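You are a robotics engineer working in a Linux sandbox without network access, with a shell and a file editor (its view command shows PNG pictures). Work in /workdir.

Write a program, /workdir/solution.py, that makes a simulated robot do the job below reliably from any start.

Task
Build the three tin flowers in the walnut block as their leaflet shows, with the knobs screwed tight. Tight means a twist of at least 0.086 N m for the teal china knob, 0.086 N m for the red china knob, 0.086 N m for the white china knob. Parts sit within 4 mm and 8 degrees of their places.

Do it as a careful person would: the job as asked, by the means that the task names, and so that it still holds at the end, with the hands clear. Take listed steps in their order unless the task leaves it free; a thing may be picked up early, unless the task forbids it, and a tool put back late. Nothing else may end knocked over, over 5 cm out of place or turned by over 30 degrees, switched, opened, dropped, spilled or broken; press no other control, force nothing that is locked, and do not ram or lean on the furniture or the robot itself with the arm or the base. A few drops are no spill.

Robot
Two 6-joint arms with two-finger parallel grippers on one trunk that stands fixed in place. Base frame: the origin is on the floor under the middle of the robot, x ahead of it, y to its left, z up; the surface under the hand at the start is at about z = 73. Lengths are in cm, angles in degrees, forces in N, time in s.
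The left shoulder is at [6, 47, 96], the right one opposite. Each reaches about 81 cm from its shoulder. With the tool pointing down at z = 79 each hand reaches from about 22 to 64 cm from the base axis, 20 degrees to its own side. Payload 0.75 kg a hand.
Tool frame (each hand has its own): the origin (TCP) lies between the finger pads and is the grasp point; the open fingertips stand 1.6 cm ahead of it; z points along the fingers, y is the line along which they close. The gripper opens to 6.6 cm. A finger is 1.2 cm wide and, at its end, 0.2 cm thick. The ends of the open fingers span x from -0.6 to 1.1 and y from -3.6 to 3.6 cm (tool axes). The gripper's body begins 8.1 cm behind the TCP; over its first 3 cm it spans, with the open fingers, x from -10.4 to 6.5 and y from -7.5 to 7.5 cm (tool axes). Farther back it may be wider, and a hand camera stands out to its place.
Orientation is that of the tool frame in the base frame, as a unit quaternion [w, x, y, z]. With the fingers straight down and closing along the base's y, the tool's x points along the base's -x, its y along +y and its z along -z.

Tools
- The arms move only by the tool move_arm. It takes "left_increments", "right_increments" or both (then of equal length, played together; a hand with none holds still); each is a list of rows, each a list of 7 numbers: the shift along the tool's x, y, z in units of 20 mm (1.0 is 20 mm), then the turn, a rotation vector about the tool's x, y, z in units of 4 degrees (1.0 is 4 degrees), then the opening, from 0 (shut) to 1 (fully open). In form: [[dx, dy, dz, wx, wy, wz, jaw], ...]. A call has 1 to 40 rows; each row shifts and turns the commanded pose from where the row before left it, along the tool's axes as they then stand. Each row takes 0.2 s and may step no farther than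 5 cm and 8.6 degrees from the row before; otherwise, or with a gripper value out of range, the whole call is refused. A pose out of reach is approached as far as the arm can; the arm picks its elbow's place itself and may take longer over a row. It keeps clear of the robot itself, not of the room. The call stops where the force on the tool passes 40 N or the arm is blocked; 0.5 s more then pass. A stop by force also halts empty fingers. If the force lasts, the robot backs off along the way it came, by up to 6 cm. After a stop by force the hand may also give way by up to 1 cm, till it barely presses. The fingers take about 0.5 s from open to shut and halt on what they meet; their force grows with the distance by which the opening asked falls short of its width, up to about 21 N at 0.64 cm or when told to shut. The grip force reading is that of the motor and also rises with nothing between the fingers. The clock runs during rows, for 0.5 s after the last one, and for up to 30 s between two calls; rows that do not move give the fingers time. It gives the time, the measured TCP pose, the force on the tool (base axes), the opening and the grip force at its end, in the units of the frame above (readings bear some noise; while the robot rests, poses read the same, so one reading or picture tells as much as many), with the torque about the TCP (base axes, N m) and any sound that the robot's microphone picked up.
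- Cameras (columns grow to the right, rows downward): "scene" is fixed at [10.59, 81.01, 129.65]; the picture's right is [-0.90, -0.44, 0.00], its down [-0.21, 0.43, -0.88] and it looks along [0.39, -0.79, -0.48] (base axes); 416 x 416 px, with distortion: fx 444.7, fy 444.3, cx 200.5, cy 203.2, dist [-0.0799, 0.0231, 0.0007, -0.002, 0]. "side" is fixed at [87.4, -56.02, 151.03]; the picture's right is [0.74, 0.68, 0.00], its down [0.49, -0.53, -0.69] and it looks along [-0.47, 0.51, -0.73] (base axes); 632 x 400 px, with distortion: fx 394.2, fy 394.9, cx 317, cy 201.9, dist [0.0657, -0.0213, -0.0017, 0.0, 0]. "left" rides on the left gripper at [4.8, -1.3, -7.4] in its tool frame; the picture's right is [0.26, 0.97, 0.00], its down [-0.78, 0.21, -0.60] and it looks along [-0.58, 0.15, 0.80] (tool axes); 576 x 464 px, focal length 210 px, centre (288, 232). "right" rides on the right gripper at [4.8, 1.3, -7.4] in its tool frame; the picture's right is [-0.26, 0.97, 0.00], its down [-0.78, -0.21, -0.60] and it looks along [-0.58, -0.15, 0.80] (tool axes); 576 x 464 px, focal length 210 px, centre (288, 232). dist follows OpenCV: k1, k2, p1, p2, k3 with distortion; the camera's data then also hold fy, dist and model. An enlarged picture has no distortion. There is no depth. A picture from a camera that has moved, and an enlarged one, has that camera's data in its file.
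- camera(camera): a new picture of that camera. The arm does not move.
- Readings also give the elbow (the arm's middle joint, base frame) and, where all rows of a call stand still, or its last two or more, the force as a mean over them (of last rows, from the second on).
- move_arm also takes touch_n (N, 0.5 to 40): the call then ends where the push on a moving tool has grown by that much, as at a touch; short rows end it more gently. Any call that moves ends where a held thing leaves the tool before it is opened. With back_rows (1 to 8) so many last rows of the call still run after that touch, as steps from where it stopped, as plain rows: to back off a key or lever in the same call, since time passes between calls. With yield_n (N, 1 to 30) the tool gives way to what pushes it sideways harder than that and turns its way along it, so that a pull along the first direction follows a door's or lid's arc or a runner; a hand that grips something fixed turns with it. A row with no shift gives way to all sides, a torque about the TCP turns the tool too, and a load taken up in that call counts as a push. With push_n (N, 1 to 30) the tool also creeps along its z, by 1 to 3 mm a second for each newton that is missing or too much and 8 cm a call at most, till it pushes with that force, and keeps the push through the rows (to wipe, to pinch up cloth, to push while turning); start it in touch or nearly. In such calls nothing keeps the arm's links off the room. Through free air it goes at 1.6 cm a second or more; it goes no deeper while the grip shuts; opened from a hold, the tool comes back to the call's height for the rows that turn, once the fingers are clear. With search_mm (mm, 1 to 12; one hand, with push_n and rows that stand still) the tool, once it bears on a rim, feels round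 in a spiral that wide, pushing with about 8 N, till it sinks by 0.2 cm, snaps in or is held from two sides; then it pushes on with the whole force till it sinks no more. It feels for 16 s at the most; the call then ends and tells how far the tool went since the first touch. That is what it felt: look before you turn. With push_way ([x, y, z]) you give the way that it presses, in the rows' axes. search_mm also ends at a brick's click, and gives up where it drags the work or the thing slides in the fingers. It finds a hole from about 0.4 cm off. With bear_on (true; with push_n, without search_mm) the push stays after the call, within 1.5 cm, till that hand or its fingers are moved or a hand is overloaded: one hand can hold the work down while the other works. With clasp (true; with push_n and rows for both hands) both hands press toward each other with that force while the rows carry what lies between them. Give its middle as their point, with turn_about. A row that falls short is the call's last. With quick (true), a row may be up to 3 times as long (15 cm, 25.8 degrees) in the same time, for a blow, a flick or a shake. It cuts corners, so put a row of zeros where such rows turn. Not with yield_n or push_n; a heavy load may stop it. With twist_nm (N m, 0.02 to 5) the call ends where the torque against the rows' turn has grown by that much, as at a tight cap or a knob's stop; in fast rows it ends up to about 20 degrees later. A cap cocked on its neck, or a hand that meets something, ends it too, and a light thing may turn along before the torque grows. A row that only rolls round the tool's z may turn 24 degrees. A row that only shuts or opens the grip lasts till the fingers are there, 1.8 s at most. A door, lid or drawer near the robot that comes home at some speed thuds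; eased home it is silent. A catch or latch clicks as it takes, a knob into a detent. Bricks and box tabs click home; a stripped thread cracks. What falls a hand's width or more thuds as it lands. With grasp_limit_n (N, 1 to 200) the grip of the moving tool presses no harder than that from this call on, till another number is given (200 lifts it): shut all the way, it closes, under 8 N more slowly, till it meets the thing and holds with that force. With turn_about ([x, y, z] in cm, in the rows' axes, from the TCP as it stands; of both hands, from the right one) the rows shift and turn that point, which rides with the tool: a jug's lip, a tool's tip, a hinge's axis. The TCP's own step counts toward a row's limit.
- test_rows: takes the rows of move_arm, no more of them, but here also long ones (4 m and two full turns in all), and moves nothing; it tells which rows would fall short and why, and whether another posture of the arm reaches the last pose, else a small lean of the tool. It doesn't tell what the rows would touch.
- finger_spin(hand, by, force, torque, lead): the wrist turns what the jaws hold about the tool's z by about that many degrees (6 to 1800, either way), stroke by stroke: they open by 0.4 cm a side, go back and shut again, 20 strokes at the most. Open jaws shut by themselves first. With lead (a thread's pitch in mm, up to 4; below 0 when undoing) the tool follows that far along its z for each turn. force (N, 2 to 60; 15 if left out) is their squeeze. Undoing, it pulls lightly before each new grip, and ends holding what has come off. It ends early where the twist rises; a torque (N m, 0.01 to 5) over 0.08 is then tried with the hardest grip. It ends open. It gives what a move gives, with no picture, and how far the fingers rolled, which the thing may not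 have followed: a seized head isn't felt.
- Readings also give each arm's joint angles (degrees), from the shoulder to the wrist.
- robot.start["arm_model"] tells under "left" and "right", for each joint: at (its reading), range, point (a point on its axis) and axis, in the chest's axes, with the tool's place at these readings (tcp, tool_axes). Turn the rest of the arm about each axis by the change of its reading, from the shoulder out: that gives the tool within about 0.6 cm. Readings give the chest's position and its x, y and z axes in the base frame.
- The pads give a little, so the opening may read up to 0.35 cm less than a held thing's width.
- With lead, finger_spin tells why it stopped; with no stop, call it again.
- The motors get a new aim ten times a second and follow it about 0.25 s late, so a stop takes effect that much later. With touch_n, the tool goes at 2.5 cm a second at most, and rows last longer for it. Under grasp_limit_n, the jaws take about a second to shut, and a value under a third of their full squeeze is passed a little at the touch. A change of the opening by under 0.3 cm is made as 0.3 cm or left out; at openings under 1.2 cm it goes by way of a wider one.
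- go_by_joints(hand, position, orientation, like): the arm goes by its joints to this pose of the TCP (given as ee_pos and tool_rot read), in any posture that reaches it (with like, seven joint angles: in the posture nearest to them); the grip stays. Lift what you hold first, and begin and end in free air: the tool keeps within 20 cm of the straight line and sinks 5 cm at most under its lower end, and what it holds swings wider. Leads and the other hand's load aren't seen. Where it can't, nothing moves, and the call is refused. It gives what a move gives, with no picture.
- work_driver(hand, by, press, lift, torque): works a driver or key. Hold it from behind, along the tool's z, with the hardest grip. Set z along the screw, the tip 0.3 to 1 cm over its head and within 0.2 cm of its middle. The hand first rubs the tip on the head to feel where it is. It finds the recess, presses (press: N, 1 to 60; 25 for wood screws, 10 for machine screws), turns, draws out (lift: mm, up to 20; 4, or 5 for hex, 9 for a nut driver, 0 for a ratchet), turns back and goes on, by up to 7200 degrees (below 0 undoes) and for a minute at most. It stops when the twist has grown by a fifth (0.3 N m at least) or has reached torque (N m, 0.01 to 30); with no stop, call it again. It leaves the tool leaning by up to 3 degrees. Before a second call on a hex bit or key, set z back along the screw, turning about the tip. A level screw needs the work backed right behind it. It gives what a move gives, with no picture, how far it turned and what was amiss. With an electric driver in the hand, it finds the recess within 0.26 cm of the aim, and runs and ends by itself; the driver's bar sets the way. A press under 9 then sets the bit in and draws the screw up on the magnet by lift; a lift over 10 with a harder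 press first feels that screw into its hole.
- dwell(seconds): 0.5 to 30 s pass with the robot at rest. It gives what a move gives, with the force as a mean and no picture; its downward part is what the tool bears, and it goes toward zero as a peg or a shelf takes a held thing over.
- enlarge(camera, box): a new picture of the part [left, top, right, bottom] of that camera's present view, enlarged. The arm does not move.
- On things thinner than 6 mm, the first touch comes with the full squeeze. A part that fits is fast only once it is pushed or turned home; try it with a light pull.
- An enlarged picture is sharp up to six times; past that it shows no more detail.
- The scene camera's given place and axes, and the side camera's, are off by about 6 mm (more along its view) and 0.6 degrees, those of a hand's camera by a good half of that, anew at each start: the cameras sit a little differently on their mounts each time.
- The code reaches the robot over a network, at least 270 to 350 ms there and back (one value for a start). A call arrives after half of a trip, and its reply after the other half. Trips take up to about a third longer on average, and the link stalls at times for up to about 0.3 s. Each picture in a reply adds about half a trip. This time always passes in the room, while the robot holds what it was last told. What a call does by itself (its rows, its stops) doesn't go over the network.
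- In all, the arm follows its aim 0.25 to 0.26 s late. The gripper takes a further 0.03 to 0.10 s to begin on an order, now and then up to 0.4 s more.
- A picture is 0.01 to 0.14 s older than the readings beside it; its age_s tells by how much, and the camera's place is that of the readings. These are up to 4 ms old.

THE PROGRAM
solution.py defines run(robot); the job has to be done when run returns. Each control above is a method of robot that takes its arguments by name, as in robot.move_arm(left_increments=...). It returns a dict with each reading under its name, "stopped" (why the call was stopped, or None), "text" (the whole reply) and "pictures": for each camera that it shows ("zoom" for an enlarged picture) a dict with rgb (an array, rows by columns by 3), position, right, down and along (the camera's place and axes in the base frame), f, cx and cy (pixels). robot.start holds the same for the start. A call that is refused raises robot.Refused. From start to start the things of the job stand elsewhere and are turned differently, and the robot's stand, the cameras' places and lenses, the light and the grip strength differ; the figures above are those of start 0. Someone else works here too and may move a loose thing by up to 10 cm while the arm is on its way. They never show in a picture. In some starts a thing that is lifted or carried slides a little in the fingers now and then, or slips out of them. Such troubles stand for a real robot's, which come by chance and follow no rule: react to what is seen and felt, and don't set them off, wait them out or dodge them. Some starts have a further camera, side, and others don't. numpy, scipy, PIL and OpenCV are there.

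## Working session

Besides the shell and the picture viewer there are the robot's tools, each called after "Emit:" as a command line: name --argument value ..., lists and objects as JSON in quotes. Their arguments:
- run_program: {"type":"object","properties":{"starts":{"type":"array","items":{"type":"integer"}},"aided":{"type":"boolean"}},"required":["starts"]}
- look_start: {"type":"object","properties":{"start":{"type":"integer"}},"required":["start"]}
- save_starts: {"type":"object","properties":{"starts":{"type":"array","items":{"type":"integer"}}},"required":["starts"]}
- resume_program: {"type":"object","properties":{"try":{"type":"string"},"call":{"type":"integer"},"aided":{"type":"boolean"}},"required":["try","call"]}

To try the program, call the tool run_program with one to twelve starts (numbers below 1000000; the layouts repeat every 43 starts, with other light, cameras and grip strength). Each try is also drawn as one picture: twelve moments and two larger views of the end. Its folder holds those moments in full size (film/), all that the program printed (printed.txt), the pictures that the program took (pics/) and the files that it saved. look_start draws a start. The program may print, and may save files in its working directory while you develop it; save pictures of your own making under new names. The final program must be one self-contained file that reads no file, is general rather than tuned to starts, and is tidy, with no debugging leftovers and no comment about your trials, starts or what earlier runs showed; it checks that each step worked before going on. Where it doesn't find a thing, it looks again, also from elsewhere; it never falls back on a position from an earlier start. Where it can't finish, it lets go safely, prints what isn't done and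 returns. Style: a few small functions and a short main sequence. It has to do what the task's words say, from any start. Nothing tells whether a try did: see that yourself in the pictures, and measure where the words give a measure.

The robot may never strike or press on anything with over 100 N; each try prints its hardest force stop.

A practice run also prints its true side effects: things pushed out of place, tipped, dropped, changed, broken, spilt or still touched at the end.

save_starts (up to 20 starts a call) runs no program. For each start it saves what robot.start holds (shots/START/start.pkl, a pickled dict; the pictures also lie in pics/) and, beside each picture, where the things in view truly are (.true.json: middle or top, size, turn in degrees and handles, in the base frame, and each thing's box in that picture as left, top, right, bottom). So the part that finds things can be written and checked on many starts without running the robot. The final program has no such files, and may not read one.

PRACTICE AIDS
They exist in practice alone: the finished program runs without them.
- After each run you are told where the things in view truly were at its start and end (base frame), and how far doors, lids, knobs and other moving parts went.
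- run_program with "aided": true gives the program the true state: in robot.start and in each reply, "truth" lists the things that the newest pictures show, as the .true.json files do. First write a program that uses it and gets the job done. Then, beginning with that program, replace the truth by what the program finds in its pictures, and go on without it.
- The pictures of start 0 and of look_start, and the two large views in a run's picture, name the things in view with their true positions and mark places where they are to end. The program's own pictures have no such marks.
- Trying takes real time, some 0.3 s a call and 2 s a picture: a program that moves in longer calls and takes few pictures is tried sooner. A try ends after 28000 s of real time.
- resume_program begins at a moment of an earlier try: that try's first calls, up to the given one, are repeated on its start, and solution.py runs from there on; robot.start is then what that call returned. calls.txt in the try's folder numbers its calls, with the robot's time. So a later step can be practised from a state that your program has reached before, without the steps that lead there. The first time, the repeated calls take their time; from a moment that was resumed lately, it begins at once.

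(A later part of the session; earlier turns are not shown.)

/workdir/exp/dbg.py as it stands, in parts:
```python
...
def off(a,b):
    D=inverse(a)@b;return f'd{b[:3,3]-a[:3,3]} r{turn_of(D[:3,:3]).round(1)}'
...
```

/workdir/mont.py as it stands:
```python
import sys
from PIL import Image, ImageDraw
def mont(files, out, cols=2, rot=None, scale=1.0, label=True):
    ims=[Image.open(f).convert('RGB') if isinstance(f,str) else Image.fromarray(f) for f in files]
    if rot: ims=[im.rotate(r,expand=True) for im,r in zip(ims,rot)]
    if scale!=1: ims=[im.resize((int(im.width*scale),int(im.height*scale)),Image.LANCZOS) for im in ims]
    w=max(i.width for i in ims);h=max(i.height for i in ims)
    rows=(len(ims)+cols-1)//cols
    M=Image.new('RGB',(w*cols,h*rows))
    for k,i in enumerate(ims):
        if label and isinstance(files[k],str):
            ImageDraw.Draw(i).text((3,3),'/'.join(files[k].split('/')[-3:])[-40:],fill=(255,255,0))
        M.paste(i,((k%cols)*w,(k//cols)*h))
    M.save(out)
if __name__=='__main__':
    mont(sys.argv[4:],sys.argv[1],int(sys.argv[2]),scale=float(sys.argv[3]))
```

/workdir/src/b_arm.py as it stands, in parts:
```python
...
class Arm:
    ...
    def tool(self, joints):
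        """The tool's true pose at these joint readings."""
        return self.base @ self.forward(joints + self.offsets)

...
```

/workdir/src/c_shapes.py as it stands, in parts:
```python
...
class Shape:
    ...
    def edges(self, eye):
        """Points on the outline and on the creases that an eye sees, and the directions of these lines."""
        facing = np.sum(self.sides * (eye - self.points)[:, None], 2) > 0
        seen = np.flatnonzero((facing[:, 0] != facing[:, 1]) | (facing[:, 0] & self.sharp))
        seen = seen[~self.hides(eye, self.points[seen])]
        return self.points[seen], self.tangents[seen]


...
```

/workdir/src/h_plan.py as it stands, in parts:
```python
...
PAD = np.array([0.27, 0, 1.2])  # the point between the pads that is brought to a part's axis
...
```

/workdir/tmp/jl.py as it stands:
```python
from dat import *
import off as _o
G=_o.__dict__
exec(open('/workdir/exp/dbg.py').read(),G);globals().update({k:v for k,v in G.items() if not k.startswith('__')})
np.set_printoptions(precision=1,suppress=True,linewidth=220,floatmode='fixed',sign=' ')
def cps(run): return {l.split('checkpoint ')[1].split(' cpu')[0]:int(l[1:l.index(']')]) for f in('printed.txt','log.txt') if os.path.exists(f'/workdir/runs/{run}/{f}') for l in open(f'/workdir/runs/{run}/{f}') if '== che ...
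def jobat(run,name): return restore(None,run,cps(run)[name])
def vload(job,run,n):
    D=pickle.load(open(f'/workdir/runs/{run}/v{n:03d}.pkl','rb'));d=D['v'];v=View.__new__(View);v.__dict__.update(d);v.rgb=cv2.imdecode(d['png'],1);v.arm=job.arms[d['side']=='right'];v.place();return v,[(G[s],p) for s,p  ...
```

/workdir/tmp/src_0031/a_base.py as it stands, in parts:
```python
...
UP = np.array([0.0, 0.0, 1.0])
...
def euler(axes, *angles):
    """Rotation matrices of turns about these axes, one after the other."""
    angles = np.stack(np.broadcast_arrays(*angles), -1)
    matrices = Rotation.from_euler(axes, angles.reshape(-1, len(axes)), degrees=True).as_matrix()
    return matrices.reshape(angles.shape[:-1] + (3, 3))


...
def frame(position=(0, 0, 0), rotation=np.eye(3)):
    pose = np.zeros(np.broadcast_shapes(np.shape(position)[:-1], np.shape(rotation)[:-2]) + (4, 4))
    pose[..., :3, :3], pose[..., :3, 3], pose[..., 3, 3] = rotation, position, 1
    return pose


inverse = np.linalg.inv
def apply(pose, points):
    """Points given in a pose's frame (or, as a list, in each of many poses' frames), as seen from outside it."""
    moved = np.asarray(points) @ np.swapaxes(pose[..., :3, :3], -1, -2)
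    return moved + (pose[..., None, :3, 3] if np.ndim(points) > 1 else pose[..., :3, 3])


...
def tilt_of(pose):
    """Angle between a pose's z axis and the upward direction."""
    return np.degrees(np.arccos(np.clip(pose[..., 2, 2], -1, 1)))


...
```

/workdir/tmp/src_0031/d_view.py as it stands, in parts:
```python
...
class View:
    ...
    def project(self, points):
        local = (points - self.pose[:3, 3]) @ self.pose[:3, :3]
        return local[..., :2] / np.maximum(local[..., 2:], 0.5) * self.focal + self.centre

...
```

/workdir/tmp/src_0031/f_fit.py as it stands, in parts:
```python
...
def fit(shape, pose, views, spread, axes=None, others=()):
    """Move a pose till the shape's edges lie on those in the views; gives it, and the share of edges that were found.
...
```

```bash
cd /workdir; cp -r src tmp/src_0400; cat tmp/dat.py | head -20; cat tmp/off.py | head -20; grep -n "refit.* 0\.[0-6][0-9] " runs/027*/log.txt | grep -v "block\|refit [a-z]* stem .*r\[.*-\?0\. *\]" | cut -c1-150
cd tmp; cat > ih.py <<'EOF'
from jl import *
import time
np.set_printoptions(precision=2,suppress=True,linewidth=220,floatmode='fixed',sign=' ')
def search(shape,held,view,spread):
    pads=view.tool@frame(PAD)
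    def best(poses,spread): return max((fit(shape,pose,[view],spread,pads) for pose in poses),key=lambda r:r[1])
    pose,share=best([held],spread);print('  first',round(share,2))
    swings=pads@frame(rotation=euler('Y',np.arange(-60,61,10)))@inverse(pads)
    slides=frame(UP*np.arange(-3,1.1,.5)[:,None])
    for _ in range(2):
        if share<.68:
            pose=best([pose,*swings@held,*pose@slides[::1 if shape.height>3 else 99]],[.3,.1,.3,3,5,8])[0];pose,share=best([pose],spread);held=pose;print('  wide',round(share,2))
    return pose,share
ims=[]
for run,n in (('027_start0',54),('027_start0',56),('027_start6',14),('027_start6',15),('027_start6',95),('027_start6',96),('027_start6',98),('027_start6',100)):
    job=jobat(run,'survey');v,[(shape,pose)]=vload(job,run,n);t=time.time()
    p,s=search(shape,pose,v,[.15,.1,.1,1.5,2,5]);print(run,n,round(s,2),off(pose,p),'tilt',round(tilt_of(p)),round(time.time()-t,1))
    im=v.rgb[...,::-1].copy()
    for x,y in v.project(apply(p,shape.edges(apply(inverse(p),v.pose[:3,3]))[0])): cv2.circle(im,(int(x),int(y)),1,(255,0,255),-1)
    ims.append(cv2.resize(im,None,fx=.55,fy=.55))
cv2.imwrite('m.png',np.vstack([np.hstack(ims[:4]),np.hstack(ims[4:8])]))
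EOF
OMP_NUM_THREADS=1 python ih.py
```

```text
from off import *
SH={'walnut block':BLOCK,'middle stem':MIDDLE_STEM,'tall stem':TALL_STEM,'short stem':SHORT_STEM,'leaf sleeve':SLEEVE,'short green spindle':SHORT_SPINDLE,'long green spindle':LONG_SPINDLE,'copper tart tin':TIN,'silver tart tin':TIN,'brass tart tin':TIN,'dark pinion':PINION,'teal china knob':KNOB}
NM={v:k for k,v in dict(block=BLOCK,sleeve=SLEEVE,shortsp=SHORT_SPINDLE,longsp=LONG_SPINDLE,tin=TIN,pinion=PINION,knob=KNOB,stem1=SHORT_STEM,stem2=MIDDLE_STEM,stem3=TALL_STEM).items()}
def mtruth(s):
    T=json.load(open(f'/workdir/shots/{s%43}/pics/000_scene.true.json'))['things'];t=[t for t in T if t['name']=='tall stem'][0]
    G=frame([12,24.5,0])@inverse(frame([*t['centre'][:2],MAT_LEVEL],yawed(t['yaw']+90)))
    for t in T: t['c']=apply(G,t['centre']);t['y']=t['yaw']+heading_of(G[:3,0])
    return T
def data(run):
    D=pickle.load(open(f'/workdir/runs/{run}/data.pkl','rb'));arms=[]
    for d in D['arms']: a=Arm.__new__(Arm);a.__dict__.update(d);arms.append(a)
    def mk(d):
        v=View.__new__(View);v.__dict__.update(d);v.rgb=cv2.imdecode(d['png'],1);v.arm=arms[d['side']=='right'];del v.png;v.place();return v
    return arms,[mk(d) for d in D['wide']],[mk(d) for d in D['close']],D,mtruth(int(run.split('start')[1]))
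def draw(v,items,text='',gain=1.2):
    im=np.clip(v.rgb*float(gain),0,255).astype('u1')
    for shape,pose,col in items:
        p=v.project(apply(pose,shape.edges(apply(inverse(pose),v.pose[:3,3]))[0]))
        for x,y in p: cv2.circle(im,(int(round(x*16)),int(round(y*16))),16,col,-1,cv2.LINE_AA,4)
    cv2.putText(im,text,(5,20),0,.7,(255,255,0),2);return im
import sys,glob,pickle,json,time; sys.path.insert(0,'/workdir')
from mont import mont
for f in sorted(glob.glob('/workdir/src/[a-y]_*.py')): exec(compile(open(f).read(),f,'exec'))
np.set_printoptions(precision=2,suppress=True,linewidth=220,floatmode='fixed',sign=' ')
class Fake: pass
def load(run):
    D=pickle.load(open(run+'/survey.pkl','rb'));R=Fake();R.start=D['start']
    arms=[Arm(R,'left'),Arm(R,'right')];views=[]
    for e in D['log']:
        a=arms[e['side']=='right'];a.read(e['r']);views.append(View(a,e['pic']))
    for a in arms: a.cast=mat_colour([v.rgb for v in views if v.arm is a])
    return arms,views
def truth(run):
    s=int(run.split('start')[1])%43
    return json.load(open(f'/workdir/shots/{s}/pics/000_scene.true.json'))['things']
def outline(im,mask,col=(255,0,0)):
    cs,_=cv2.findContours(mask.astype('u1'),cv2.RETR_LIST,cv2.CHAIN_APPROX_NONE);cv2.drawContours(im,cs,-1,col,1);return im
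runs/027_start0/log.txt:14:[167]    refit white knob 0.82 d[-0.16  0.03  0.06] r[-0.2  0.  -0.3]  #11
runs/027_start0/log.txt:20:[180]    refit teal knob 0.76 d[ 0.03 -0.03 -0.01] r[ 0.  -0.1  0.3]  #13
runs/027_start0/log.txt:32:[208]    refit short stem 0.81 d[0.05 0.06 0.01] r[0.6 0.1 0.3]  #17
runs/027_start0/log.txt:34:[210]    refit short stem 0.74 d[-0.07  0.06 -0.01] r[-0.4 -0.1 -0.5]  #18
runs/027_start0/log.txt:45:[226]    refit middle stem 0.78 d[ 0.19 -0.06 -0.07] r[ 0.5 -0.2  0.5]  #22
runs/027_start0/log.txt:47:[228]    refit middle stem 0.77 d[0.02 0.06 0.  ] r[-0.2  0.2  0.7]  #23
runs/027_start0/log.txt:58:[249]    refit tall stem 0.81 d[ 0.06  0.05 -0.01] r[0.4 0.  0.7]  #27
runs/027_start0/log.txt:60:[251]    refit tall stem 0.70 d[ 0.02 -0.02 -0.01] r[-0.  -0.1 -0.5]  #28
runs/027_start0/log.txt:63:[261]    refit tall stem 0.70 d[-0.06  0.03  0.  ] r[0.  0.3 1.2]  #30
runs/027_start0/log.txt:78:[281]    refit short flower's leaf sleeve 0.79 d[0.07 0.02 0.06] r[-0.1  0.1  0.2]  #35
runs/027_start0/log.txt:96:[313]    refit middle flower's leaf sleeve 0.78 d[-0.05  0.06 -0.  ] r[-0.1 -0.   0.1]  #41
runs/027_start0/log.txt:98:[315]    refit middle flower's leaf sleeve 0.78 d[-0.01  0.09 -0.02] r[-0.1  0.1 -0.1]  #42
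runs/027_start0/log.txt:109:[334]    refit tall flower's leaf sleeve 0.78 d[ 0.04  0.04 -0.01] r[-0.1  0.1  0.1]  #46
runs/027_start0/log.txt:111:[336]    refit tall flower's leaf sleeve 0.75 d[ 0.04  0.01 -0.03] r[-0.1  0.7  0.1]  #47
runs/027_start0/log.txt:124:[360]    refit middle flower's spindle 0.90 d[ 0.    0.08 -0.09] r[-0.2 -0.2 -0. ]  #52
runs/027_start0/log.txt:127:[366]    refit middle flower's spindle 0.56 d[ 0.   -0.06  0.08] r[ 0.2 -0.6 -0.4]  #54
runs/027_start0/log.txt:130:[375]    refit middle flower's spindle 0.50 d[ 0.04 -0.04  0.06] r[ 0.4 -1.5 -1. ]  #56
runs/027_start10/log.txt:13:[164]    refit teal knob 0.82 d[0.07 0.24 0.01] r[-0.4  0.1  0.3]  #4
runs/027_start12/log.txt:20:[174]    refit silver tin 0.82 d[-0.02  0.02  0.06] r[-0.2  0.3 -0.1]  #9
runs/027_start12/log.txt:32:[199]    refit short stem 0.74 d[ 0.04 -0.06  0.  ] r[ 0.3 -0.1 -0.1]  #13
runs/027_start12/log.txt:34:[201]    refit short stem 0.73 d[ 0.02  0.15 -0.01] r[-0.7  0.2  0.1]  #14
runs/027_start12/log.txt:45:[222]    refit middle stem 0.80 d[0.01 0.03 0.01] r[ 0.1 -0.   0.1]  #18
runs/027_start12/log.txt:47:[224]    refit middle stem 0.75 d[ 0.03  0.03 -0.01] r[ 0.   0.2 -0.1]  #19
runs/027_start12/log.txt:58:[242]    refit tall stem 0.80 d[ 0.01 -0.02  0.02] r[-0.   0.   1.1]  #23
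runs/027_start12/log.txt:73:[265]    refit short flower's leaf sleeve 0.77 d[ 0.03 -0.03 -0.02] r[-0.2  0.  -0. ]  #28
runs/027_start12/log.txt:82:[280]    refit short flower's leaf sleeve 0.84 d[ 0.02 -0.    0.03] r[-0.  -0.2  0.3]  #30
runs/027_start12/log.txt:84:[282]    refit short flower's leaf sleeve 0.80 d[ 0.02 -0.    0.  ] r[ 0.  -0.  -0.1]  #31
runs/027_start12/log.txt:96:[304]    refit middle flower's leaf sleeve 0.76 d[ 0.02 -0.01 -0.01] r[-0.1 -0.  -0. ]  #35
runs/027_start12/log.txt:98:[306]    refit middle flower's leaf sleeve 0.80 d[ 0.04  0.03 -0.01] r[0.1 0.4 0.1]  #36
runs/027_start12/log.txt:109:[324]    refit tall flower's leaf sleeve 0.81 d[ 0.01 -0.15  0.06] r[ 0.3 -0.7  0.2]  #40
runs/027_start12/log.txt:111:[326]    refit tall flower's leaf sleeve 0.73 d[-0.02  0.01 -0.04] r[-0.1  0.3 -0.3]  #41
runs/027_start12/log.txt:114:[333]    refit tall flower's leaf sleeve 0.73 d[0.01 0.03 0.03] r[-0.2 -0.1  0.1]  #43
runs/027_start12/log.txt:117:[340]    refit tall flower's leaf sleeve 0.73 d[-0.    0.01 -0.01] r[-0.2  0.2 -0.3]  #45
runs/027_start12/log.txt:120:[347]    refit tall flower's leaf sleeve 0.74 d[ 0.02 -0.02  0.01] r[-0.2  0.3 -0.5]  #47
runs/027_start12/log.txt:131:[487]    refit tall flower's leaf sleeve 0.81 d[0.08 0.06 0.01] r[-0.1  0.  -0. ]  #50
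runs/027_start12/log.txt:133:[489]    refit tall flower's leaf sleeve 0.79 d[ 0.04 -0.02 -0.01] r[ 0.2 -0.3 -0.1]  #51
runs/027_start12/log.txt:144:[509]    refit middle flower's spindle 0.85 d[ 0.05 -0.02  0.09] r[-0.4  0.2 -0.2]  #55
runs/027_start12/log.txt:146:[511]    refit middle flower's spindle 0.87 d[-0.01  0.03  0.02] r[ 0.1 -0.   0.1]  #56
runs/027_start12/log.txt:157:[534]    refit tall flower's spindle 0.84 d[-0.01  0.03  0.1 ] r[ 1.8 -0.8 -2.8]  #60
runs/027_start12/log.txt:159:[536]    refit tall flower's spindle 0.79 d[-0.04  0.07  0.01] r[ 0.1 -0.   0. ]  #61
runs/027_start12/log.txt:170:[558]    refit brass tin 0.87 d[ 0.04 -0.04  0.07] r[ 0.1 -0.1  0.1]  #65
runs/027_start12/log.txt:172:[560]    refit brass tin 0.80 d[ 0.05  0.01 -0.01] r[ 0.1  0.1 -0. ]  #66
runs/027_start12/log.txt:183:[578]    refit copper tin 0.86 d[-0.01  0.08  0.02] r[ 0.1 -0.1 -0. ]  #70
runs/027_start12/log.txt:185:[580]    refit copper tin 0.85 d[ 0.05  0.01 -0.  ] r[-0.1  0.1 -0. ]  #71
runs/027_start12/log.txt:196:[600]    refit silver tin 0.80 d[0.03 0.09 0.02] r[0.1 0.2 0. ]  #75
runs/027_start12/log.txt:198:[602]    refit silver tin 0.78 d[0.01 0.03 0.02] r[0.3 0.1 0.1]  #76
runs/027_start12/log.txt:211:[618]    refit short flower's pinion 0.87 d[0.05 0.07 0.04] r[0.4 0.  0.4]  #80
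runs/027_start12/log.txt:225:[638]    refit middle flower's pinion 0.87 d[0.02 0.13 0.07] r[0.2 0.3 0.1]  #85
runs/027_start12/log.txt:227:[640]    refit middle flower's pinion 0.82 d[-0.01  0.05  0.02] r[ 0.   0.  -0.1]  #86
runs/027_start12/log.txt:240:[659]    refit tall flower's pinion 0.80 d[ 0.05 -0.03  0.03] r[-0.   0.1 -0. ]  #91
runs/027_start12/log.txt:251:[674]    refit white knob 0.79 d[0.1  0.02 0.04] r[-0.1 -0.2 -0.4]  #95
runs/027_start12/log.txt:253:[676]    refit white knob 0.76 d[ 0.04  0.19 -0.21] r[ 1.   0.  -0.5]  #96
runs/027_start12/log.txt:305:[778]    refit teal knob 0.80 d[0.08 0.04 0.03] r[-0.1  0.   0.1]  #102
runs/027_start12/log.txt:307:[780]    refit teal knob 0.81 d[ 0.07 -0.01  0.  ] r[ 0.1  0.1 -0.3]  #103
runs/027_start12/log.txt:337:[849]    refit red knob 0.78 d[0.14 0.05 0.02] r[ 0.1  0.2 -1. ]  #109
runs/027_start14/log.txt:15:[174]    refit short flower's pinion 0.79 d[0.07 0.06 0.07] r[ 0.  -0.1  0.1]  #10
runs/027_start14/log.txt:27:[202]    refit short stem 0.81 d[-0.05  0.06 -0.  ] r[0.5 0.1 0.3]  #14
runs/027_start14/log.txt:40:[226]    refit middle stem 0.80 d[ 0.05 -0.    0.  ] r[ 0.  -0.2 -0.8]  #19
runs/027_start14/log.txt:42:[228]    refit middle stem 0.74 d[ 0.09 -0.07 -0.03] r[0.5 0.  0.6]  #20
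runs/027_start14/log.txt:55:[249]    refit tall stem 0.78 d[-0.02  0.02 -0.01] r[-0.2 -0.2  0.5]  #25
runs/027_start14/log.txt:58:[259]    refit tall stem 0.78 d[-0.16  0.02  0.01] r[-0.2 -0.5 -0.2]  #27
runs/027_start14/log.txt:71:[279]    refit short flower's leaf sleeve 0.83 d[ 0.01  0.01 -0.03] r[-0.2  0.3 -0.1]  #31
runs/027_start14/log.txt:82:[298]    refit short flower's leaf sleeve 0.74 d[-0.03  0.09  0.02] r[-0.1 -0.  -0. ]  #34
runs/027_start14/log.txt:96:[317]    refit middle flower's leaf sleeve 0.82 d[-0.05  0.01 -0.01] r[0.1 0.1 0. ]  #39
runs/027_start14/log.txt:107:[335]    refit tall flower's leaf sleeve 0.81 d[ 0.05 -0.02  0.  ] r[0.1 0.1 0. ]  #43
runs/027_start14/log.txt:109:[337]    refit tall flower's leaf sleeve 0.80 d[-0.    0.01 -0.01] r[ 0.  -0.4 -0. ]  #44
runs/027_start14/log.txt:122:[355]    refit middle flower's spindle 0.88 d[-0.02  0.01  0.01] r[-0.1  0.   0. ]  #49
runs/027_start14/log.txt:133:[374]    refit tall flower's spindle 0.85 d[ 0.03 -0.09  0.06] r[ 0.5  0.1 -0.5]  #53
runs/027_start14/log.txt:135:[376]    refit tall flower's spindle 0.81 d[0.05 0.01 0.01] r[ 0.1 -0.  -0.2]  #54
runs/027_start14/log.txt:146:[398]    refit brass tin 0.86 d[0.07 0.05 0.03] r[0.  0.2 0. ]  #58
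runs/027_start14/log.txt:161:[423]    refit copper tin 0.81 d[ 0.11  0.03 -0.02] r[ 0.3  0.1 -6.7]  #64
runs/027_start14/log.txt:164:[433]    refit copper tin 0.82 d[-0.02  0.01 -0.01] r[-0.2 -0.2 -0.4]  #66
runs/027_start14/log.txt:175:[453]    refit silver tin 0.80 d[-0.18  0.03  0.01] r[ 0.3  0.4 -0. ]  #70
runs/027_start14/log.txt:177:[455]    refit silver tin 0.79 d[-0.17  0.06 -0.07] r[-0.4  0.2  0. ]  #71
runs/027_start14/log.txt:190:[471]    refit short flower's pinion 0.81 d[0.13 0.01 0.05] r[-0.3 -0.   0.1]  #75
runs/027_start14/log.txt:192:[473]    refit short flower's pinion 0.79 d[-0.09  0.01 -0.  ] r[ 0.2 -0.1 -0.2]  #76
runs/027_start14/log.txt:216:[623]    refit middle flower's pinion 0.78 d[ 0.01  0.08 -0.01] r[-0.   0.2  0.1]  #87
runs/027_start14/log.txt:227:[642]    refit tall flower's pinion 0.86 d[0.03 0.03 0.02] r[-0.1  0.2 -0.1]  #91
runs/027_start14/log.txt:229:[644]    refit tall flower's pinion 0.76 d[-0.13  0.06 -0.05] r[ 0.1 -0.1  0. ]  #92
runs/027_start14/log.txt:240:[663]    refit white knob 0.73 d[ 0.07 -0.02 -0.02] r[ 0.   0.  -0.2]  #96
runs/027_start14/log.txt:242:[665]    refit white knob 0.75 d[ 0.05 -0.09 -0.  ] r[-0.  -0.  -0.1]  #97
runs/027_start14/log.txt:294:[766]    refit teal knob 0.82 d[ 0.09 -0.1   0.01] r[-0.4 -0.  -0.1]  #103
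runs/027_start14/log.txt:296:[768]    refit teal knob 0.83 d[-0.03  0.04  0.02] r[-0.   0.2 -0.1]  #104
runs/027_start14/log.txt:326:[833]    refit red knob 0.81 d[ 0.01 -0.08  0.01] r[-0.1  0.   0.3]  #110
runs/027_start19/log.txt:7:[149]    refit short flower's leaf sleeve 0.80 d[-0.14  0.04  0.02] r[-0.1 -0.3 -0.1]  #2
runs/027_start19/log.txt:19:[179]    refit short flower's pinion 0.82 d[-0.07  0.12  0.05] r[ 0.3 -0.2 -1. ]  #6
runs/027_start19/log.txt:25:[195]    refit white knob 0.84 d[0.06 0.01 0.  ] r[ 0.1 -0.4 -0.1]  #8
runs/027_start19/log.txt:42:[369]    refit short stem 0.77 d[0.01 0.03 0.01] r[ 0.4  0.6 -0.6]  #13
runs/027_start19/log.txt:44:[371]    refit short stem 0.81 d[-0.08  0.04 -0.  ] r[-0.2 -0.2  0.2]  #14
runs/027_start19/log.txt:55:[387]    refit middle stem 0.77 d[0.05 0.04 0.01] r[ 0.3 -0.1 -1.6]  #18
runs/027_start19/log.txt:57:[389]    refit middle stem 0.75 d[ 0.01 -0.11 -0.  ] r[-0.1 -0.3  0.1]  #19
runs/027_start19/log.txt:73:[422]    refit tall stem 0.73 d[-0.07  0.15  0.  ] r[-0.3  0.6  0.1]  #26
runs/027_start19/log.txt:86:[441]    refit short flower's leaf sleeve 0.79 d[0.06 0.04 0.  ] r[-0.1 -0.1  4.6]  #30
runs/027_start19/log.txt:97:[458]    refit short flower's leaf sleeve 0.75 d[ 0.01 -0.    0.  ] r[-0.   0.1 -0.1]  #33
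runs/027_start19/log.txt:109:[476]    refit middle flower's leaf sleeve 0.80 d[-0.    0.03  0.  ] r[-0.2 -0.2  0. ]  #37
runs/027_start19/log.txt:111:[478]    refit middle flower's leaf sleeve 0.81 d[-0.03  0.08 -0.  ] r[ 0.   0.2 -0.1]  #38
runs/027_start19/log.txt:122:[497]    refit tall flower's leaf sleeve 0.81 d[ 0.02  0.11 -0.05] r[-0.2  0.2  0.2]  #42
runs/027_start19/log.txt:124:[499]    refit tall flower's leaf sleeve 0.80 d[ 0.05  0.1  -0.01] r[-0.1 -0.   0.1]  #43
runs/027_start19/log.txt:135:[521]    refit middle flower's spindle 0.85 d[-0.05  0.06  0.08] r[-0.3  0.4  0.3]  #47
runs/027_start19/log.txt:148:[540]    refit tall flower's spindle 0.84 d[ 0.06 -0.04  0.09] r[-1.1 -0.7  1.3]  #52
runs/027_start19/log.txt:169:[581]    refit brass tin 0.81 d[-0.12  0.21 -0.02] r[-0.5  0.   0.1]  #60
runs/027_start19/log.txt:180:[601]    refit copper tin 0.86 d[0.09 0.09 0.05] r[-0.   0.2 -0.1]  #64
runs/027_start19/log.txt:193:[626]    refit silver tin 0.80 d[0.01 0.16 0.06] r[ 0.2 -0.6 -0. ]  #69
runs/027_start19/log.txt:195:[628]    refit silver tin 0.80 d[ 0.03  0.03 -0.03] r[-0.5  0.  -3.7]  #70
runs/027_start19/log.txt:210:[648]    refit short flower's pinion 0.82 d[-0.02  0.01 -0.01] r[-0.1  0.1  0. ]  #75
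runs/027_start19/log.txt:243:[809]    refit tall flower's pinion 0.79 d[ 0.05  0.15 -0.2 ] r[-0.4  0.6  1.1]  #86
runs/027_start19/log.txt:309:[940]    refit teal knob 0.83 d[ 0.08  0.1  -0.01] r[-0.1 -0.1  0. ]  #97
runs/027_start19/log.txt:314:[952]    refit teal knob 0.87 d[ 0.01  0.03 -0.01] r[-0.1  0.   0.3]  #100
runs/027_start19/log.txt:326:[1073]    refit teal knob 0.80 d[ 0.03  0.02 -0.17] r[ 1.1 -1.1 -3.4]  #104
runs/027_start19/log.txt:336:[1190]    refit teal knob 0.85 d[-0.06  0.05 -0.02] r[0.  0.1 0.2]  #107
runs/027_start19/log.txt:344:[1212]    refit teal knob 0.78 d[0.   0.03 0.  ] r[-0.   0.  -0.1]  #112
runs/027_start19/log.txt:347:[1222]    refit teal knob 0.75 d[ 0.02  0.01 -0.01] r[-0.   0.1 -0. ]  #114
runs/027_start19/log.txt:358:[1357]    refit teal knob 0.80 d[-0.2   0.09 -0.03] r[ 0.1  0.  -0.3]  #117
runs/027_start19/log.txt:360:[1359]    refit teal knob 0.84 d[-0.03  0.17  0.03] r[ 0.   0.1 -0.7]  #118
runs/027_start19/log.txt:372:[1481]    refit teal knob 0.87 d[-0.02  0.02  0.02] r[ 0.1  0.2 -0.2]  #122
< truncated lines 153-193 >
...g.txt:103:[330]    refit tall flower's leaf sleeve 0.84 d[0.05 0.04 0.02] r[-0.   0.   0.1]  #41
runs/027_start20/log.txt:105:[332]    refit tall flower's leaf sleeve 0.78 d[-0.01  0.08 -0.07] r[0.1 0.2 0.4]  #42
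runs/027_start20/log.txt:118:[349]    refit middle flower's spindle 0.84 d[0.03 0.03 0.02] r[-0.3  0.3  0.4]  #47
runs/027_start20/log.txt:121:[359]    refit middle flower's spindle 0.85 d[-0.03  0.03  0.  ] r[-0.2 -0.2 -0.1]  #49
runs/027_start20/log.txt:132:[381]    refit tall flower's spindle 0.83 d[ 0.16 -0.05  0.07] r[-1.6  0.3  2.1]  #53
runs/027_start20/log.txt:134:[383]    refit tall flower's spindle 0.79 d[-0.03  0.03  0.01] r[0.1 0.2 0.2]  #54
runs/027_start20/log.txt:145:[401]    refit brass tin 0.84 d[ 0.01 -0.02  0.  ] r[-0.1  0.1 -0.1]  #58
runs/027_start20/log.txt:147:[403]    refit brass tin 0.85 d[0.02 0.07 0.01] r[ 0.   0.1 -0.1]  #59
runs/027_start20/log.txt:158:[422]    refit copper tin 0.83 d[-0.01  0.11  0.03] r[ 0.3  0.  -0.1]  #63
runs/027_start20/log.txt:160:[424]    refit copper tin 0.85 d[ 0.02  0.04 -0.  ] r[-0.1 -0.1 -0.1]  #64
runs/027_start20/log.txt:173:[444]    refit silver tin 0.78 d[0.03 0.13 0.01] r[ 0.1 -0.2 -0. ]  #69
runs/027_start20/log.txt:186:[464]    refit short flower's pinion 0.85 d[-0.02  0.06  0.05] r[-0.4  0.3 -0.6]  #73
runs/027_start20/log.txt:188:[466]    refit short flower's pinion 0.47 d[-0.08 -0.17 -0.  ] r[ 2.2 -0.  -1.5]  #74
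runs/027_start20/log.txt:200:[489]    refit middle flower's pinion 0.85 d[0.01 0.01 0.05] r[-0.3  0.1  0.1]  #78
runs/027_start20/log.txt:215:[510]    refit tall flower's pinion 0.80 d[-0.17  0.12 -0.05] r[-0.1 -0.1 -0.1]  #84
runs/027_start20/log.txt:226:[530]    refit white knob 0.80 d[0.05 0.05 0.02] r[ 0.  -0.3  0.2]  #88
runs/027_start20/log.txt:287:[768]    refit teal knob 0.81 d[ 0.03  0.11 -0.01] r[0.2 0.  0.1]  #97
runs/027_start20/log.txt:289:[770]    refit teal knob 0.84 d[-0.03  0.04 -0.01] r[0.  0.  0.1]  #98
runs/027_start20/log.txt:319:[831]    refit red knob 0.83 d[-0.12  0.05  0.04] r[ 0.2 -0.   0.1]  #104
runs/027_start20/log.txt:321:[833]    refit red knob 0.87 d[ 0.03  0.01 -0.  ] r[-0.  -0.1 -0.2]  #105
runs/027_start4/log.txt:14:[169]    refit middle flower's spindle 0.81 d[ 0.08 -0.13  0.08] r[-0.1 -0.3  0.2]  #7
runs/027_start4/log.txt:26:[198]    refit teal knob 0.81 d[0.08 0.02 0.07] r[-0.1 -0.3  0.3]  #11
runs/027_start4/log.txt:38:[220]    refit short stem 0.75 d[0.16 0.06 0.01] r[0.8 0.2 2. ]  #15
runs/027_start4/log.txt:40:[222]    refit short stem 0.74 d[-0.07  0.06 -0.  ] r[-0.5 -0.1 -0.9]  #16
runs/027_start4/log.txt:43:[232]    refit short stem 0.79 d[-0.09  0.12 -0.01] r[-1.3 -1.1  0.3]  #18
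runs/027_start4/log.txt:54:[252]    refit middle stem 0.79 d[ 0.16 -0.    0.01] r[ 0.4 -0.  -0.3]  #22
runs/027_start4/log.txt:67:[272]    refit tall stem 0.79 d[ 0.07 -0.    0.  ] r[0.2 0.1 0.8]  #27
runs/027_start4/log.txt:82:[292]    refit short flower's leaf sleeve 0.77 d[0.15 0.13 0.27] r[-0.1  0.3  0.3]  #32
runs/027_start4/log.txt:96:[314]    refit middle flower's leaf sleeve 0.80 d[ 0.03  0.   -0.04] r[ 0.1  0.1 -0.2]  #37
runs/027_start4/log.txt:109:[336]    refit tall flower's leaf sleeve 0.76 d[ 0.05  0.05 -0.02] r[ 0.3 -0.4 -0.1]  #42
runs/027_start4/log.txt:122:[359]    refit middle flower's spindle 0.86 d[-0.04  0.03  0.06] r[-0.2  0.2  0.3]  #47
runs/027_start4/log.txt:124:[361]    refit middle flower's spindle 0.87 d[ 0.02 -0.04 -0.01] r[ 0.  -0.3 -0.1]  #48
runs/027_start4/log.txt:135:[379]    refit tall flower's spindle 0.82 d[-0.05  0.01  0.12] r[-1.1 -0.4 -1.2]  #52
runs/027_start4/log.txt:137:[381]    refit tall flower's spindle 0.81 d[ 0.08 -0.09  0.01] r[ 0.3 -0.1  0. ]  #53
runs/027_start4/log.txt:148:[402]    refit brass tin 0.85 d[0.05 0.03 0.02] r[ 0.2 -0.2  0. ]  #57
runs/027_start4/log.txt:174:[440]    refit silver tin 0.81 d[ 0.09 -0.02  0.03] r[ 0.2  0.1 -0. ]  #67
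runs/027_start4/log.txt:191:[462]    refit short flower's pinion 0.80 d[ 0.18 -0.08  0.  ] r[-0.3 -0.   0.5]  #73
runs/027_start4/log.txt:203:[478]    refit middle flower's pinion 0.91 d[0.61 0.23 0.19] r[-0.5  0.2 17.5]  #77
runs/027_start4/log.txt:205:[480]    refit middle flower's pinion 0.88 d[0.09 0.05 0.01] r[-0.1 -0.   0.4]  #78
runs/027_start4/log.txt:230:[528]    refit tall flower's pinion 0.80 d[ 0.03  0.08 -0.02] r[-0.1 -0.1 -0. ]  #87
runs/027_start4/log.txt:241:[549]    refit white knob 0.89 d[0.06 0.03 0.01] r[ 0.2  0.1 -0.2]  #91
runs/027_start4/log.txt:305:[774]    refit teal knob 0.85 d[0.02 0.05 0.  ] r[ 0.  -0.  -0.3]  #100
runs/027_start4/log.txt:337:[837]    refit red knob 0.82 d[ 0.05 -0.    0.03] r[0.  0.1 0.4]  #107
runs/027_start6/log.txt:9:[154]    refit tall flower's leaf sleeve 0.80 d[0.01 0.03 0.02] r[ 0.1  0.  -0. ]  #8
runs/027_start6/log.txt:15:[168]    refit middle flower's pinion 0.87 d[ 0.1   0.02 -0.02] r[-0.3  0.4 -0.6]  #10
runs/027_start6/log.txt:27:[194]    refit short stem 0.54 d[-0.04  0.24 -0.  ] r[-0.7  1.4 -1.6]  #14
runs/027_start6/log.txt:29:[196]    refit short stem 0.46 d[-0.1  -0.15  0.02] r[ 0.7 -1.1  0.6]  #15
runs/027_start6/log.txt:41:[361]    refit short stem 0.80 d[ 0.01 -0.02  0.01] r[ 0.   0.1 -0.1]  #24
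runs/027_start6/log.txt:54:[383]    refit middle stem 0.81 d[0.03 0.09 0.01] r[ 0.5 -0.  -0.4]  #29
runs/027_start6/log.txt:56:[385]    refit middle stem 0.79 d[-0.03  0.04 -0.  ] r[-0.1  0.2  0.4]  #30
runs/027_start6/log.txt:67:[401]    refit tall stem 0.81 d[0.02 0.09 0.01] r[0.  0.3 0.4]  #34
runs/027_start6/log.txt:69:[403]    refit tall stem 0.76 d[-0.01  0.02  0.01] r[ 0.  -0.2 -0.8]  #35
runs/027_start6/log.txt:82:[423]    refit short flower's leaf sleeve 0.81 d[ 0.1   0.02 -0.02] r[ 0.5 -0.   0.1]  #39
runs/027_start6/log.txt:91:[436]    refit short flower's leaf sleeve 0.82 d[-0.08  0.04  0.02] r[ 0.1 -0.4  0. ]  #41
runs/027_start6/log.txt:105:[454]    refit middle flower's leaf sleeve 0.82 d[ 0.04 -0.08  0.03] r[ 0.2  0.  -0.2]  #46
runs/027_start6/log.txt:107:[456]    refit middle flower's leaf sleeve 0.83 d[0.02 0.02 0.  ] r[-0.   0.1 -0. ]  #47
runs/027_start6/log.txt:131:[496]    refit middle flower's spindle 0.85 d[-0.05  0.18  0.07] r[ 0.2 -0.3  0. ]  #56
runs/027_start6/log.txt:133:[498]    refit middle flower's spindle 0.86 d[ 0.05  0.04 -0.02] r[-0.   0.3  0.1]  #57
runs/027_start6/log.txt:146:[518]    refit tall flower's spindle 0.65 d[ 0.1  -0.08  0.02] r[ 0.2 -0.5 -0.4]  #62
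runs/027_start6/log.txt:170:[555]    refit copper tin 0.85 d[ 0.03 -0.09  0.01] r[0.1 0.  0.1]  #71
runs/027_start6/log.txt:198:[598]    refit short flower's pinion 0.87 d[-0.02  0.05  0.03] r[-0.3  0.3 -0.2]  #81
runs/027_start6/log.txt:200:[600]    refit short flower's pinion 0.82 d[ 0.01 -0.08  0.  ] r[-0.1  0.   0.1]  #82
runs/027_start6/log.txt:214:[622]    refit middle flower's pinion 0.80 d[ 0.08 -0.02  0.02] r[-0.4  0.1 -1.3]  #87
runs/027_start6/log.txt:232:[732]    refit tall flower's pinion 0.43 d[ 0.24 -0.16 -0.23] r[ 1.1  1.1 15.3]  #95
runs/027_start6/log.txt:234:[734]    refit tall flower's pinion 0.44 d[-0.04  0.06 -0.02] r[-1.5 -1.1  0.1]  #96
runs/027_start6/log.txt:237:[742]    refit tall flower's pinion 0.45 d[ 0.03 -0.02  0.  ] r[-0.  -0.  -0.1]  #98
runs/027_start6/log.txt:240:[748]    refit tall flower's pinion 0.38 d[0.07 0.09 0.04] r[-2.9  0.2 -6.2]  #100
runs/027_start6/log.txt:251:[844]    refit tall flower's pinion 0.84 d[0.05 0.01 0.  ] r[ 0.  -0.1  0.4]  #103
runs/027_start6/log.txt:269:[952]    refit white knob 0.76 d[ 0.01 -0.04  0.  ] r[ 0.1 -0.   0.4]  #109
runs/027_start6/log.txt:353:[1118]    refit red knob 0.85 d[-0.04  0.02  0.03] r[ 0.2 -0.1 -0.4]  #122
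runs/027_start6/log.txt:355:[1120]    refit red knob 0.81 d[0.05 0.06 0.07] r[-0.2  0.1  0.1]  #123
runs/027_start7/log.txt:8:[150]    refit tall flower's leaf sleeve 0.81 d[0.08 0.07 0.06] r[-0.1 -0.4 -0.2]  #5
runs/027_start7/log.txt:20:[182]    refit red knob 0.81 d[0.   0.18 0.02] r[ 0.  -0.1  0.4]  #9
runs/027_start8/log.txt:9:[158]    refit middle flower's spindle 0.85 d[0.   0.05 0.08] r[-0.6  0.2 -0.1]  #8
runs/027_start8/log.txt:15:[173]    refit red knob 0.79 d[-0.06  0.01  0.01] r[ 0.3 -0.1  0.7]  #10
runs/027_start8/log.txt:27:[202]    refit short stem 0.82 d[0.14 0.02 0.03] r[ 1.2  0.2 -0.1]  #14
runs/027_start8/log.txt:29:[205]    refit short stem 0.82 d[ 0.02 -0.   -0.01] r[ 0.3  0.3 -0.3]  #15
runs/027_start8/log.txt:40:[227]    refit middle stem 0.80 d[0.15 0.14 0.  ] r[1.5 0.4 0.3]  #19
runs/027_start8/log.txt:53:[245]    refit tall stem 0.83 d[ 0.17 -0.09 -0.03] r[ 0.7 -0.4 -0.6]  #24
runs/027_start8/log.txt:68:[266]    refit short flower's leaf sleeve 0.81 d[ 0.06  0.02 -0.01] r[ 0.  -0.1  0.2]  #29
runs/027_start8/log.txt:82:[289]    refit middle flower's leaf sleeve 0.79 d[ 0.01 -0.01 -0.  ] r[-0.3 -0.1  0. ]  #34
runs/027_start8/log.txt:84:[291]    refit middle flower's leaf sleeve 0.80 d[0.02 0.01 0.  ] r[-0.   0.1 -0. ]  #35
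runs/027_start8/log.txt:98:[322]    refit tall flower's leaf sleeve 0.49 d[-0.01  0.32 -0.01] r[ -2.1   4.2 -10.5]  #41
runs/027_start8/log.txt:100:[324]    refit tall flower's leaf sleeve 0.49 d[ 0.02  0.05 -0.03] r[ 0.5  4.  -4.9]  #42
runs/027_start8/log.txt:117:[358]    refit middle flower's spindle 0.81 d[-0.    0.12  0.1 ] r[-0.6 -0.5 -0. ]  #48
runs/027_start8/log.txt:119:[360]    refit middle flower's spindle 0.81 d[ 0.03 -0.03  0.  ] r[-0.  -0.1 -0.1]  #49
runs/027_start8/log.txt:130:[378]    refit tall flower's spindle 0.77 d[-0.03  0.12  0.11] r[ 0.5 -0.4 -0.4]  #53
runs/027_start8/log.txt:132:[380]    refit tall flower's spindle 0.74 d[-0.05  0.15  0.  ] r[-0.1  0.3  0.2]  #54
runs/027_start8/log.txt:151:[418]    refit brass tin 0.80 d[0.04 0.06 0.01] r[-0.2 -0.   0. ]  #61
runs/027_start8/log.txt:162:[439]    refit copper tin 0.82 d[-0.04  0.01  0.01] r[ 0.  -0.2 -0.1]  #65
runs/027_start8/log.txt:164:[442]    refit copper tin 0.79 d[-0.06  0.04  0.04] r[-0.  -0.2 -0.1]  #66
runs/027_start8/log.txt:175:[461]    refit silver tin 0.80 d[0.04 0.04 0.03] r[0.2 0.1 0.1]  #70
runs/027_start8/log.txt:177:[463]    refit silver tin 0.79 d[-0.06  0.08  0.03] r[ 0.  -0.3  0. ]  #71
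runs/027_start8/log.txt:190:[480]    refit short flower's pinion 0.82 d[ 0.05 -0.04 -0.01] r[-0.2 -0.3 -0.3]  #75
runs/027_start8/log.txt:192:[482]    refit short flower's pinion 0.76 d[-0.09  0.04 -0.01] r[-0.2  0.  -0.1]  #76
runs/027_start8/log.txt:204:[501]    refit middle flower's pinion 0.80 d[-0.    0.02  0.04] r[0.2 0.1 0.1]  #80
runs/027_start8/log.txt:206:[503]    refit middle flower's pinion 0.75 d[0.06 0.07 0.05] r[-0.2  0.1  0.2]  #81
runs/027_start8/log.txt:212:[519]    refit middle flower's pinion 0.75 d[0.03 0.08 0.01] r[-0.2  0.   0.1]  #85
runs/027_start8/log.txt:225:[544]    refit tall flower's pinion 0.74 d[-0.06  0.01 -0.01] r[ 0.1 -0.2  0. ]  #90
runs/027_start8/log.txt:242:[702]    refit white knob 0.77 d[-0.01  0.02 -0.03] r[-0.   0.1 -1.2]  #98
runs/027_start8/log.txt:298:[809]    refit teal knob 0.77 d[-0.13  0.04 -0.06] r[-0.2  0.1 -0.2]  #106
runs/027_start8/log.txt:328:[876]    refit red knob 0.82 d[ 0.09  0.03 -0.01] r[-0.1 -0.2 -0.6]  #112
runs/027_start9/log.txt:16:[168]    refit brass tin 0.81 d[ 0.07 -0.04  0.07] r[ 0.1 -0.   0. ]  #7
runs/027_start9/log.txt:34:[213]    refit red knob 0.83 d[0.07 0.04 0.03] r[ 0.2 -0.1  0.7]  #13
runs/027_start9/log.txt:46:[238]    refit short stem 0.79 d[ 0.12 -0.05  0.02] r[ 0.1 -0.1 -0.8]  #17
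runs/027_start9/log.txt:59:[258]    refit middle stem 0.83 d[ 0.09 -0.03  0.  ] r[0.2 0.5 0.8]  #22
runs/027_start9/log.txt:74:[280]    refit tall stem 0.72 d[ 0.06  0.04 -0.01] r[ 0.2  0.2 -0.4]  #28
runs/027_start9/log.txt:77:[290]    refit tall stem 0.73 d[ 0.03  0.2  -0.  ] r[ 0.1  0.9 -0.4]  #30
runs/027_start9/log.txt:90:[310]    refit short flower's leaf sleeve 0.81 d[ 0.07 -0.07  0.06] r[-0.2 -0.   0.2]  #34
runs/027_start9/log.txt:110:[345]    refit middle flower's leaf sleeve 0.80 d[ 0.04  0.01 -0.03] r[-0.2 -0.4 -0. ]  #41
runs/027_start9/log.txt:112:[347]    refit middle flower's leaf sleeve 0.81 d[ 0.05 -0.09  0.02] r[-0.1  0.2 -0.1]  #42
runs/027_start9/log.txt:115:[355]    refit middle flower's leaf sleeve 0.81 d[-0.07  0.12 -0.04] r[-0.1 -0.   0. ]  #44
runs/027_start9/log.txt:126:[374]    refit tall flower's leaf sleeve 0.80 d[-0.04  0.02 -0.06] r[-0.1  0.2 -0. ]  #48
runs/027_start9/log.txt:128:[376]    refit tall flower's leaf sleeve 0.80 d[-0.11  0.01  0.02] r[ 0.3  0.1 -0.1]  #49
runs/027_start9/log.txt:139:[400]    refit middle flower's spindle 0.85 d[0.04 0.07 0.08] r[ 0.7 -1.1  0.7]  #53
runs/027_start9/log.txt:141:[402]    refit middle flower's spindle 0.77 d[ 0.03  0.02 -0.08] r[ 0.3 -0.2  0.2]  #54
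runs/027_start9/log.txt:154:[422]    refit tall flower's spindle 0.77 d[0.06 0.02 0.01] r[-0.1  0.  -0.2]  #59
runs/027_start9/log.txt:167:[445]    refit brass tin 0.83 d[0.06 0.03 0.01] r[-0.1  0.1 -0.1]  #64
runs/027_start9/log.txt:178:[462]    refit copper tin 0.84 d[ 0.06  0.09 -0.  ] r[ 0.1 -0.4  0. ]  #68
runs/027_start9/log.txt:197:[506]    refit silver tin 0.79 d[ 0.08 -0.    0.02] r[0.  0.2 0.4]  #77
runs/027_start9/log.txt:199:[508]    refit silver tin 0.81 d[ 0.04 -0.05 -0.01] r[ 0.1 -0.1  0.1]  #78
runs/027_start9/log.txt:212:[527]    refit short flower's pinion 0.84 d[ 0.06 -0.07  0.05] r[ 0.   0.4 -0.1]  #82
runs/027_start9/log.txt:214:[529]    refit short flower's pinion 0.80 d[0.04 0.04 0.02] r[-0.   0.   0.1]  #83
runs/027_start9/log.txt:226:[551]    refit middle flower's pinion 0.88 d[-0.01  0.02  0.07] r[-0.1  0.4  0.1]  #87
runs/027_start9/log.txt:239:[576]    refit tall flower's pinion 0.83 d[ 0.03 -0.05  0.08] r[0.1 0.4 0.2]  #92
runs/027_start9/log.txt:252:[594]    refit white knob 0.77 d[ 0.08 -0.06  0.02] r[0.1 0.2 0.7]  #97
runs/027_start9/log.txt:254:[596]    refit white knob 0.75 d[ 0.1   0.02 -0.02] r[-0.   0.   0.2]  #98
runs/027_start9/log.txt:257:[604]    refit white knob 0.81 d[ 0.03 -0.03  0.01] r[0.2 0.  0.1]  #100
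runs/027_start9/log.txt:309:[714]    refit teal knob 0.86 d[0.13 0.01 0.12] r[-0.1 -0.2 -0.1]  #106
runs/027_start9/log.txt:311:[716]    refit teal knob 0.85 d[ 0.01 -0.02 -0.  ] r[-0.   0.   0.2]  #107
runs/027_start9/log.txt:341:[776]    refit red knob 0.84 d[0.2  0.01 0.06] r[ 0.2 -0.2  0.6]  #113
  first 0.56
  wide 0.9
027_start0 54 0.9 d[-0.00  0.81  0.12] r[18.90  4.90 -0.00] tilt 21 1.3
  first 0.49
  wide 0.85
027_start0 56 0.85 d[-0.09  1.44  0.56] r[36.50 11.50 -0.70] tilt 40 1.2
  first 0.54
  wide 0.77
027_start6 14 0.77 d[-0.04 -0.20 -2.09] r[-0.10 -2.20  0.30] tilt 1 1.2
  first 0.47
  wide 0.77
027_start6 15 0.77 d[ 0.21 -0.20 -2.90] r[ 2.00  3.90 -0.80] tilt 4 1.2
  first 0.45
  wide 0.83
027_start6 95 0.83 d[ 0.28  0.02 -0.39] r[-4.90 42.50 -2.60] tilt 14 1.0
  first 0.45
  wide 0.76
027_start6 96 0.76 d[ 0.39  0.18 -0.16] r[-3.20 43.40 -2.00] tilt 43 0.9
  first 0.44
  wide 0.72
027_start6 98 0.72 d[ 0.39  0.17 -0.14] r[-2.70 42.80 -1.60] tilt 43 0.9
  first 0.39
  wide 0.72
027_start6 100 0.72 d[ 0.50  0.17  0.06] r[-4.40 59.80  5.00] tilt 61 0.9
```

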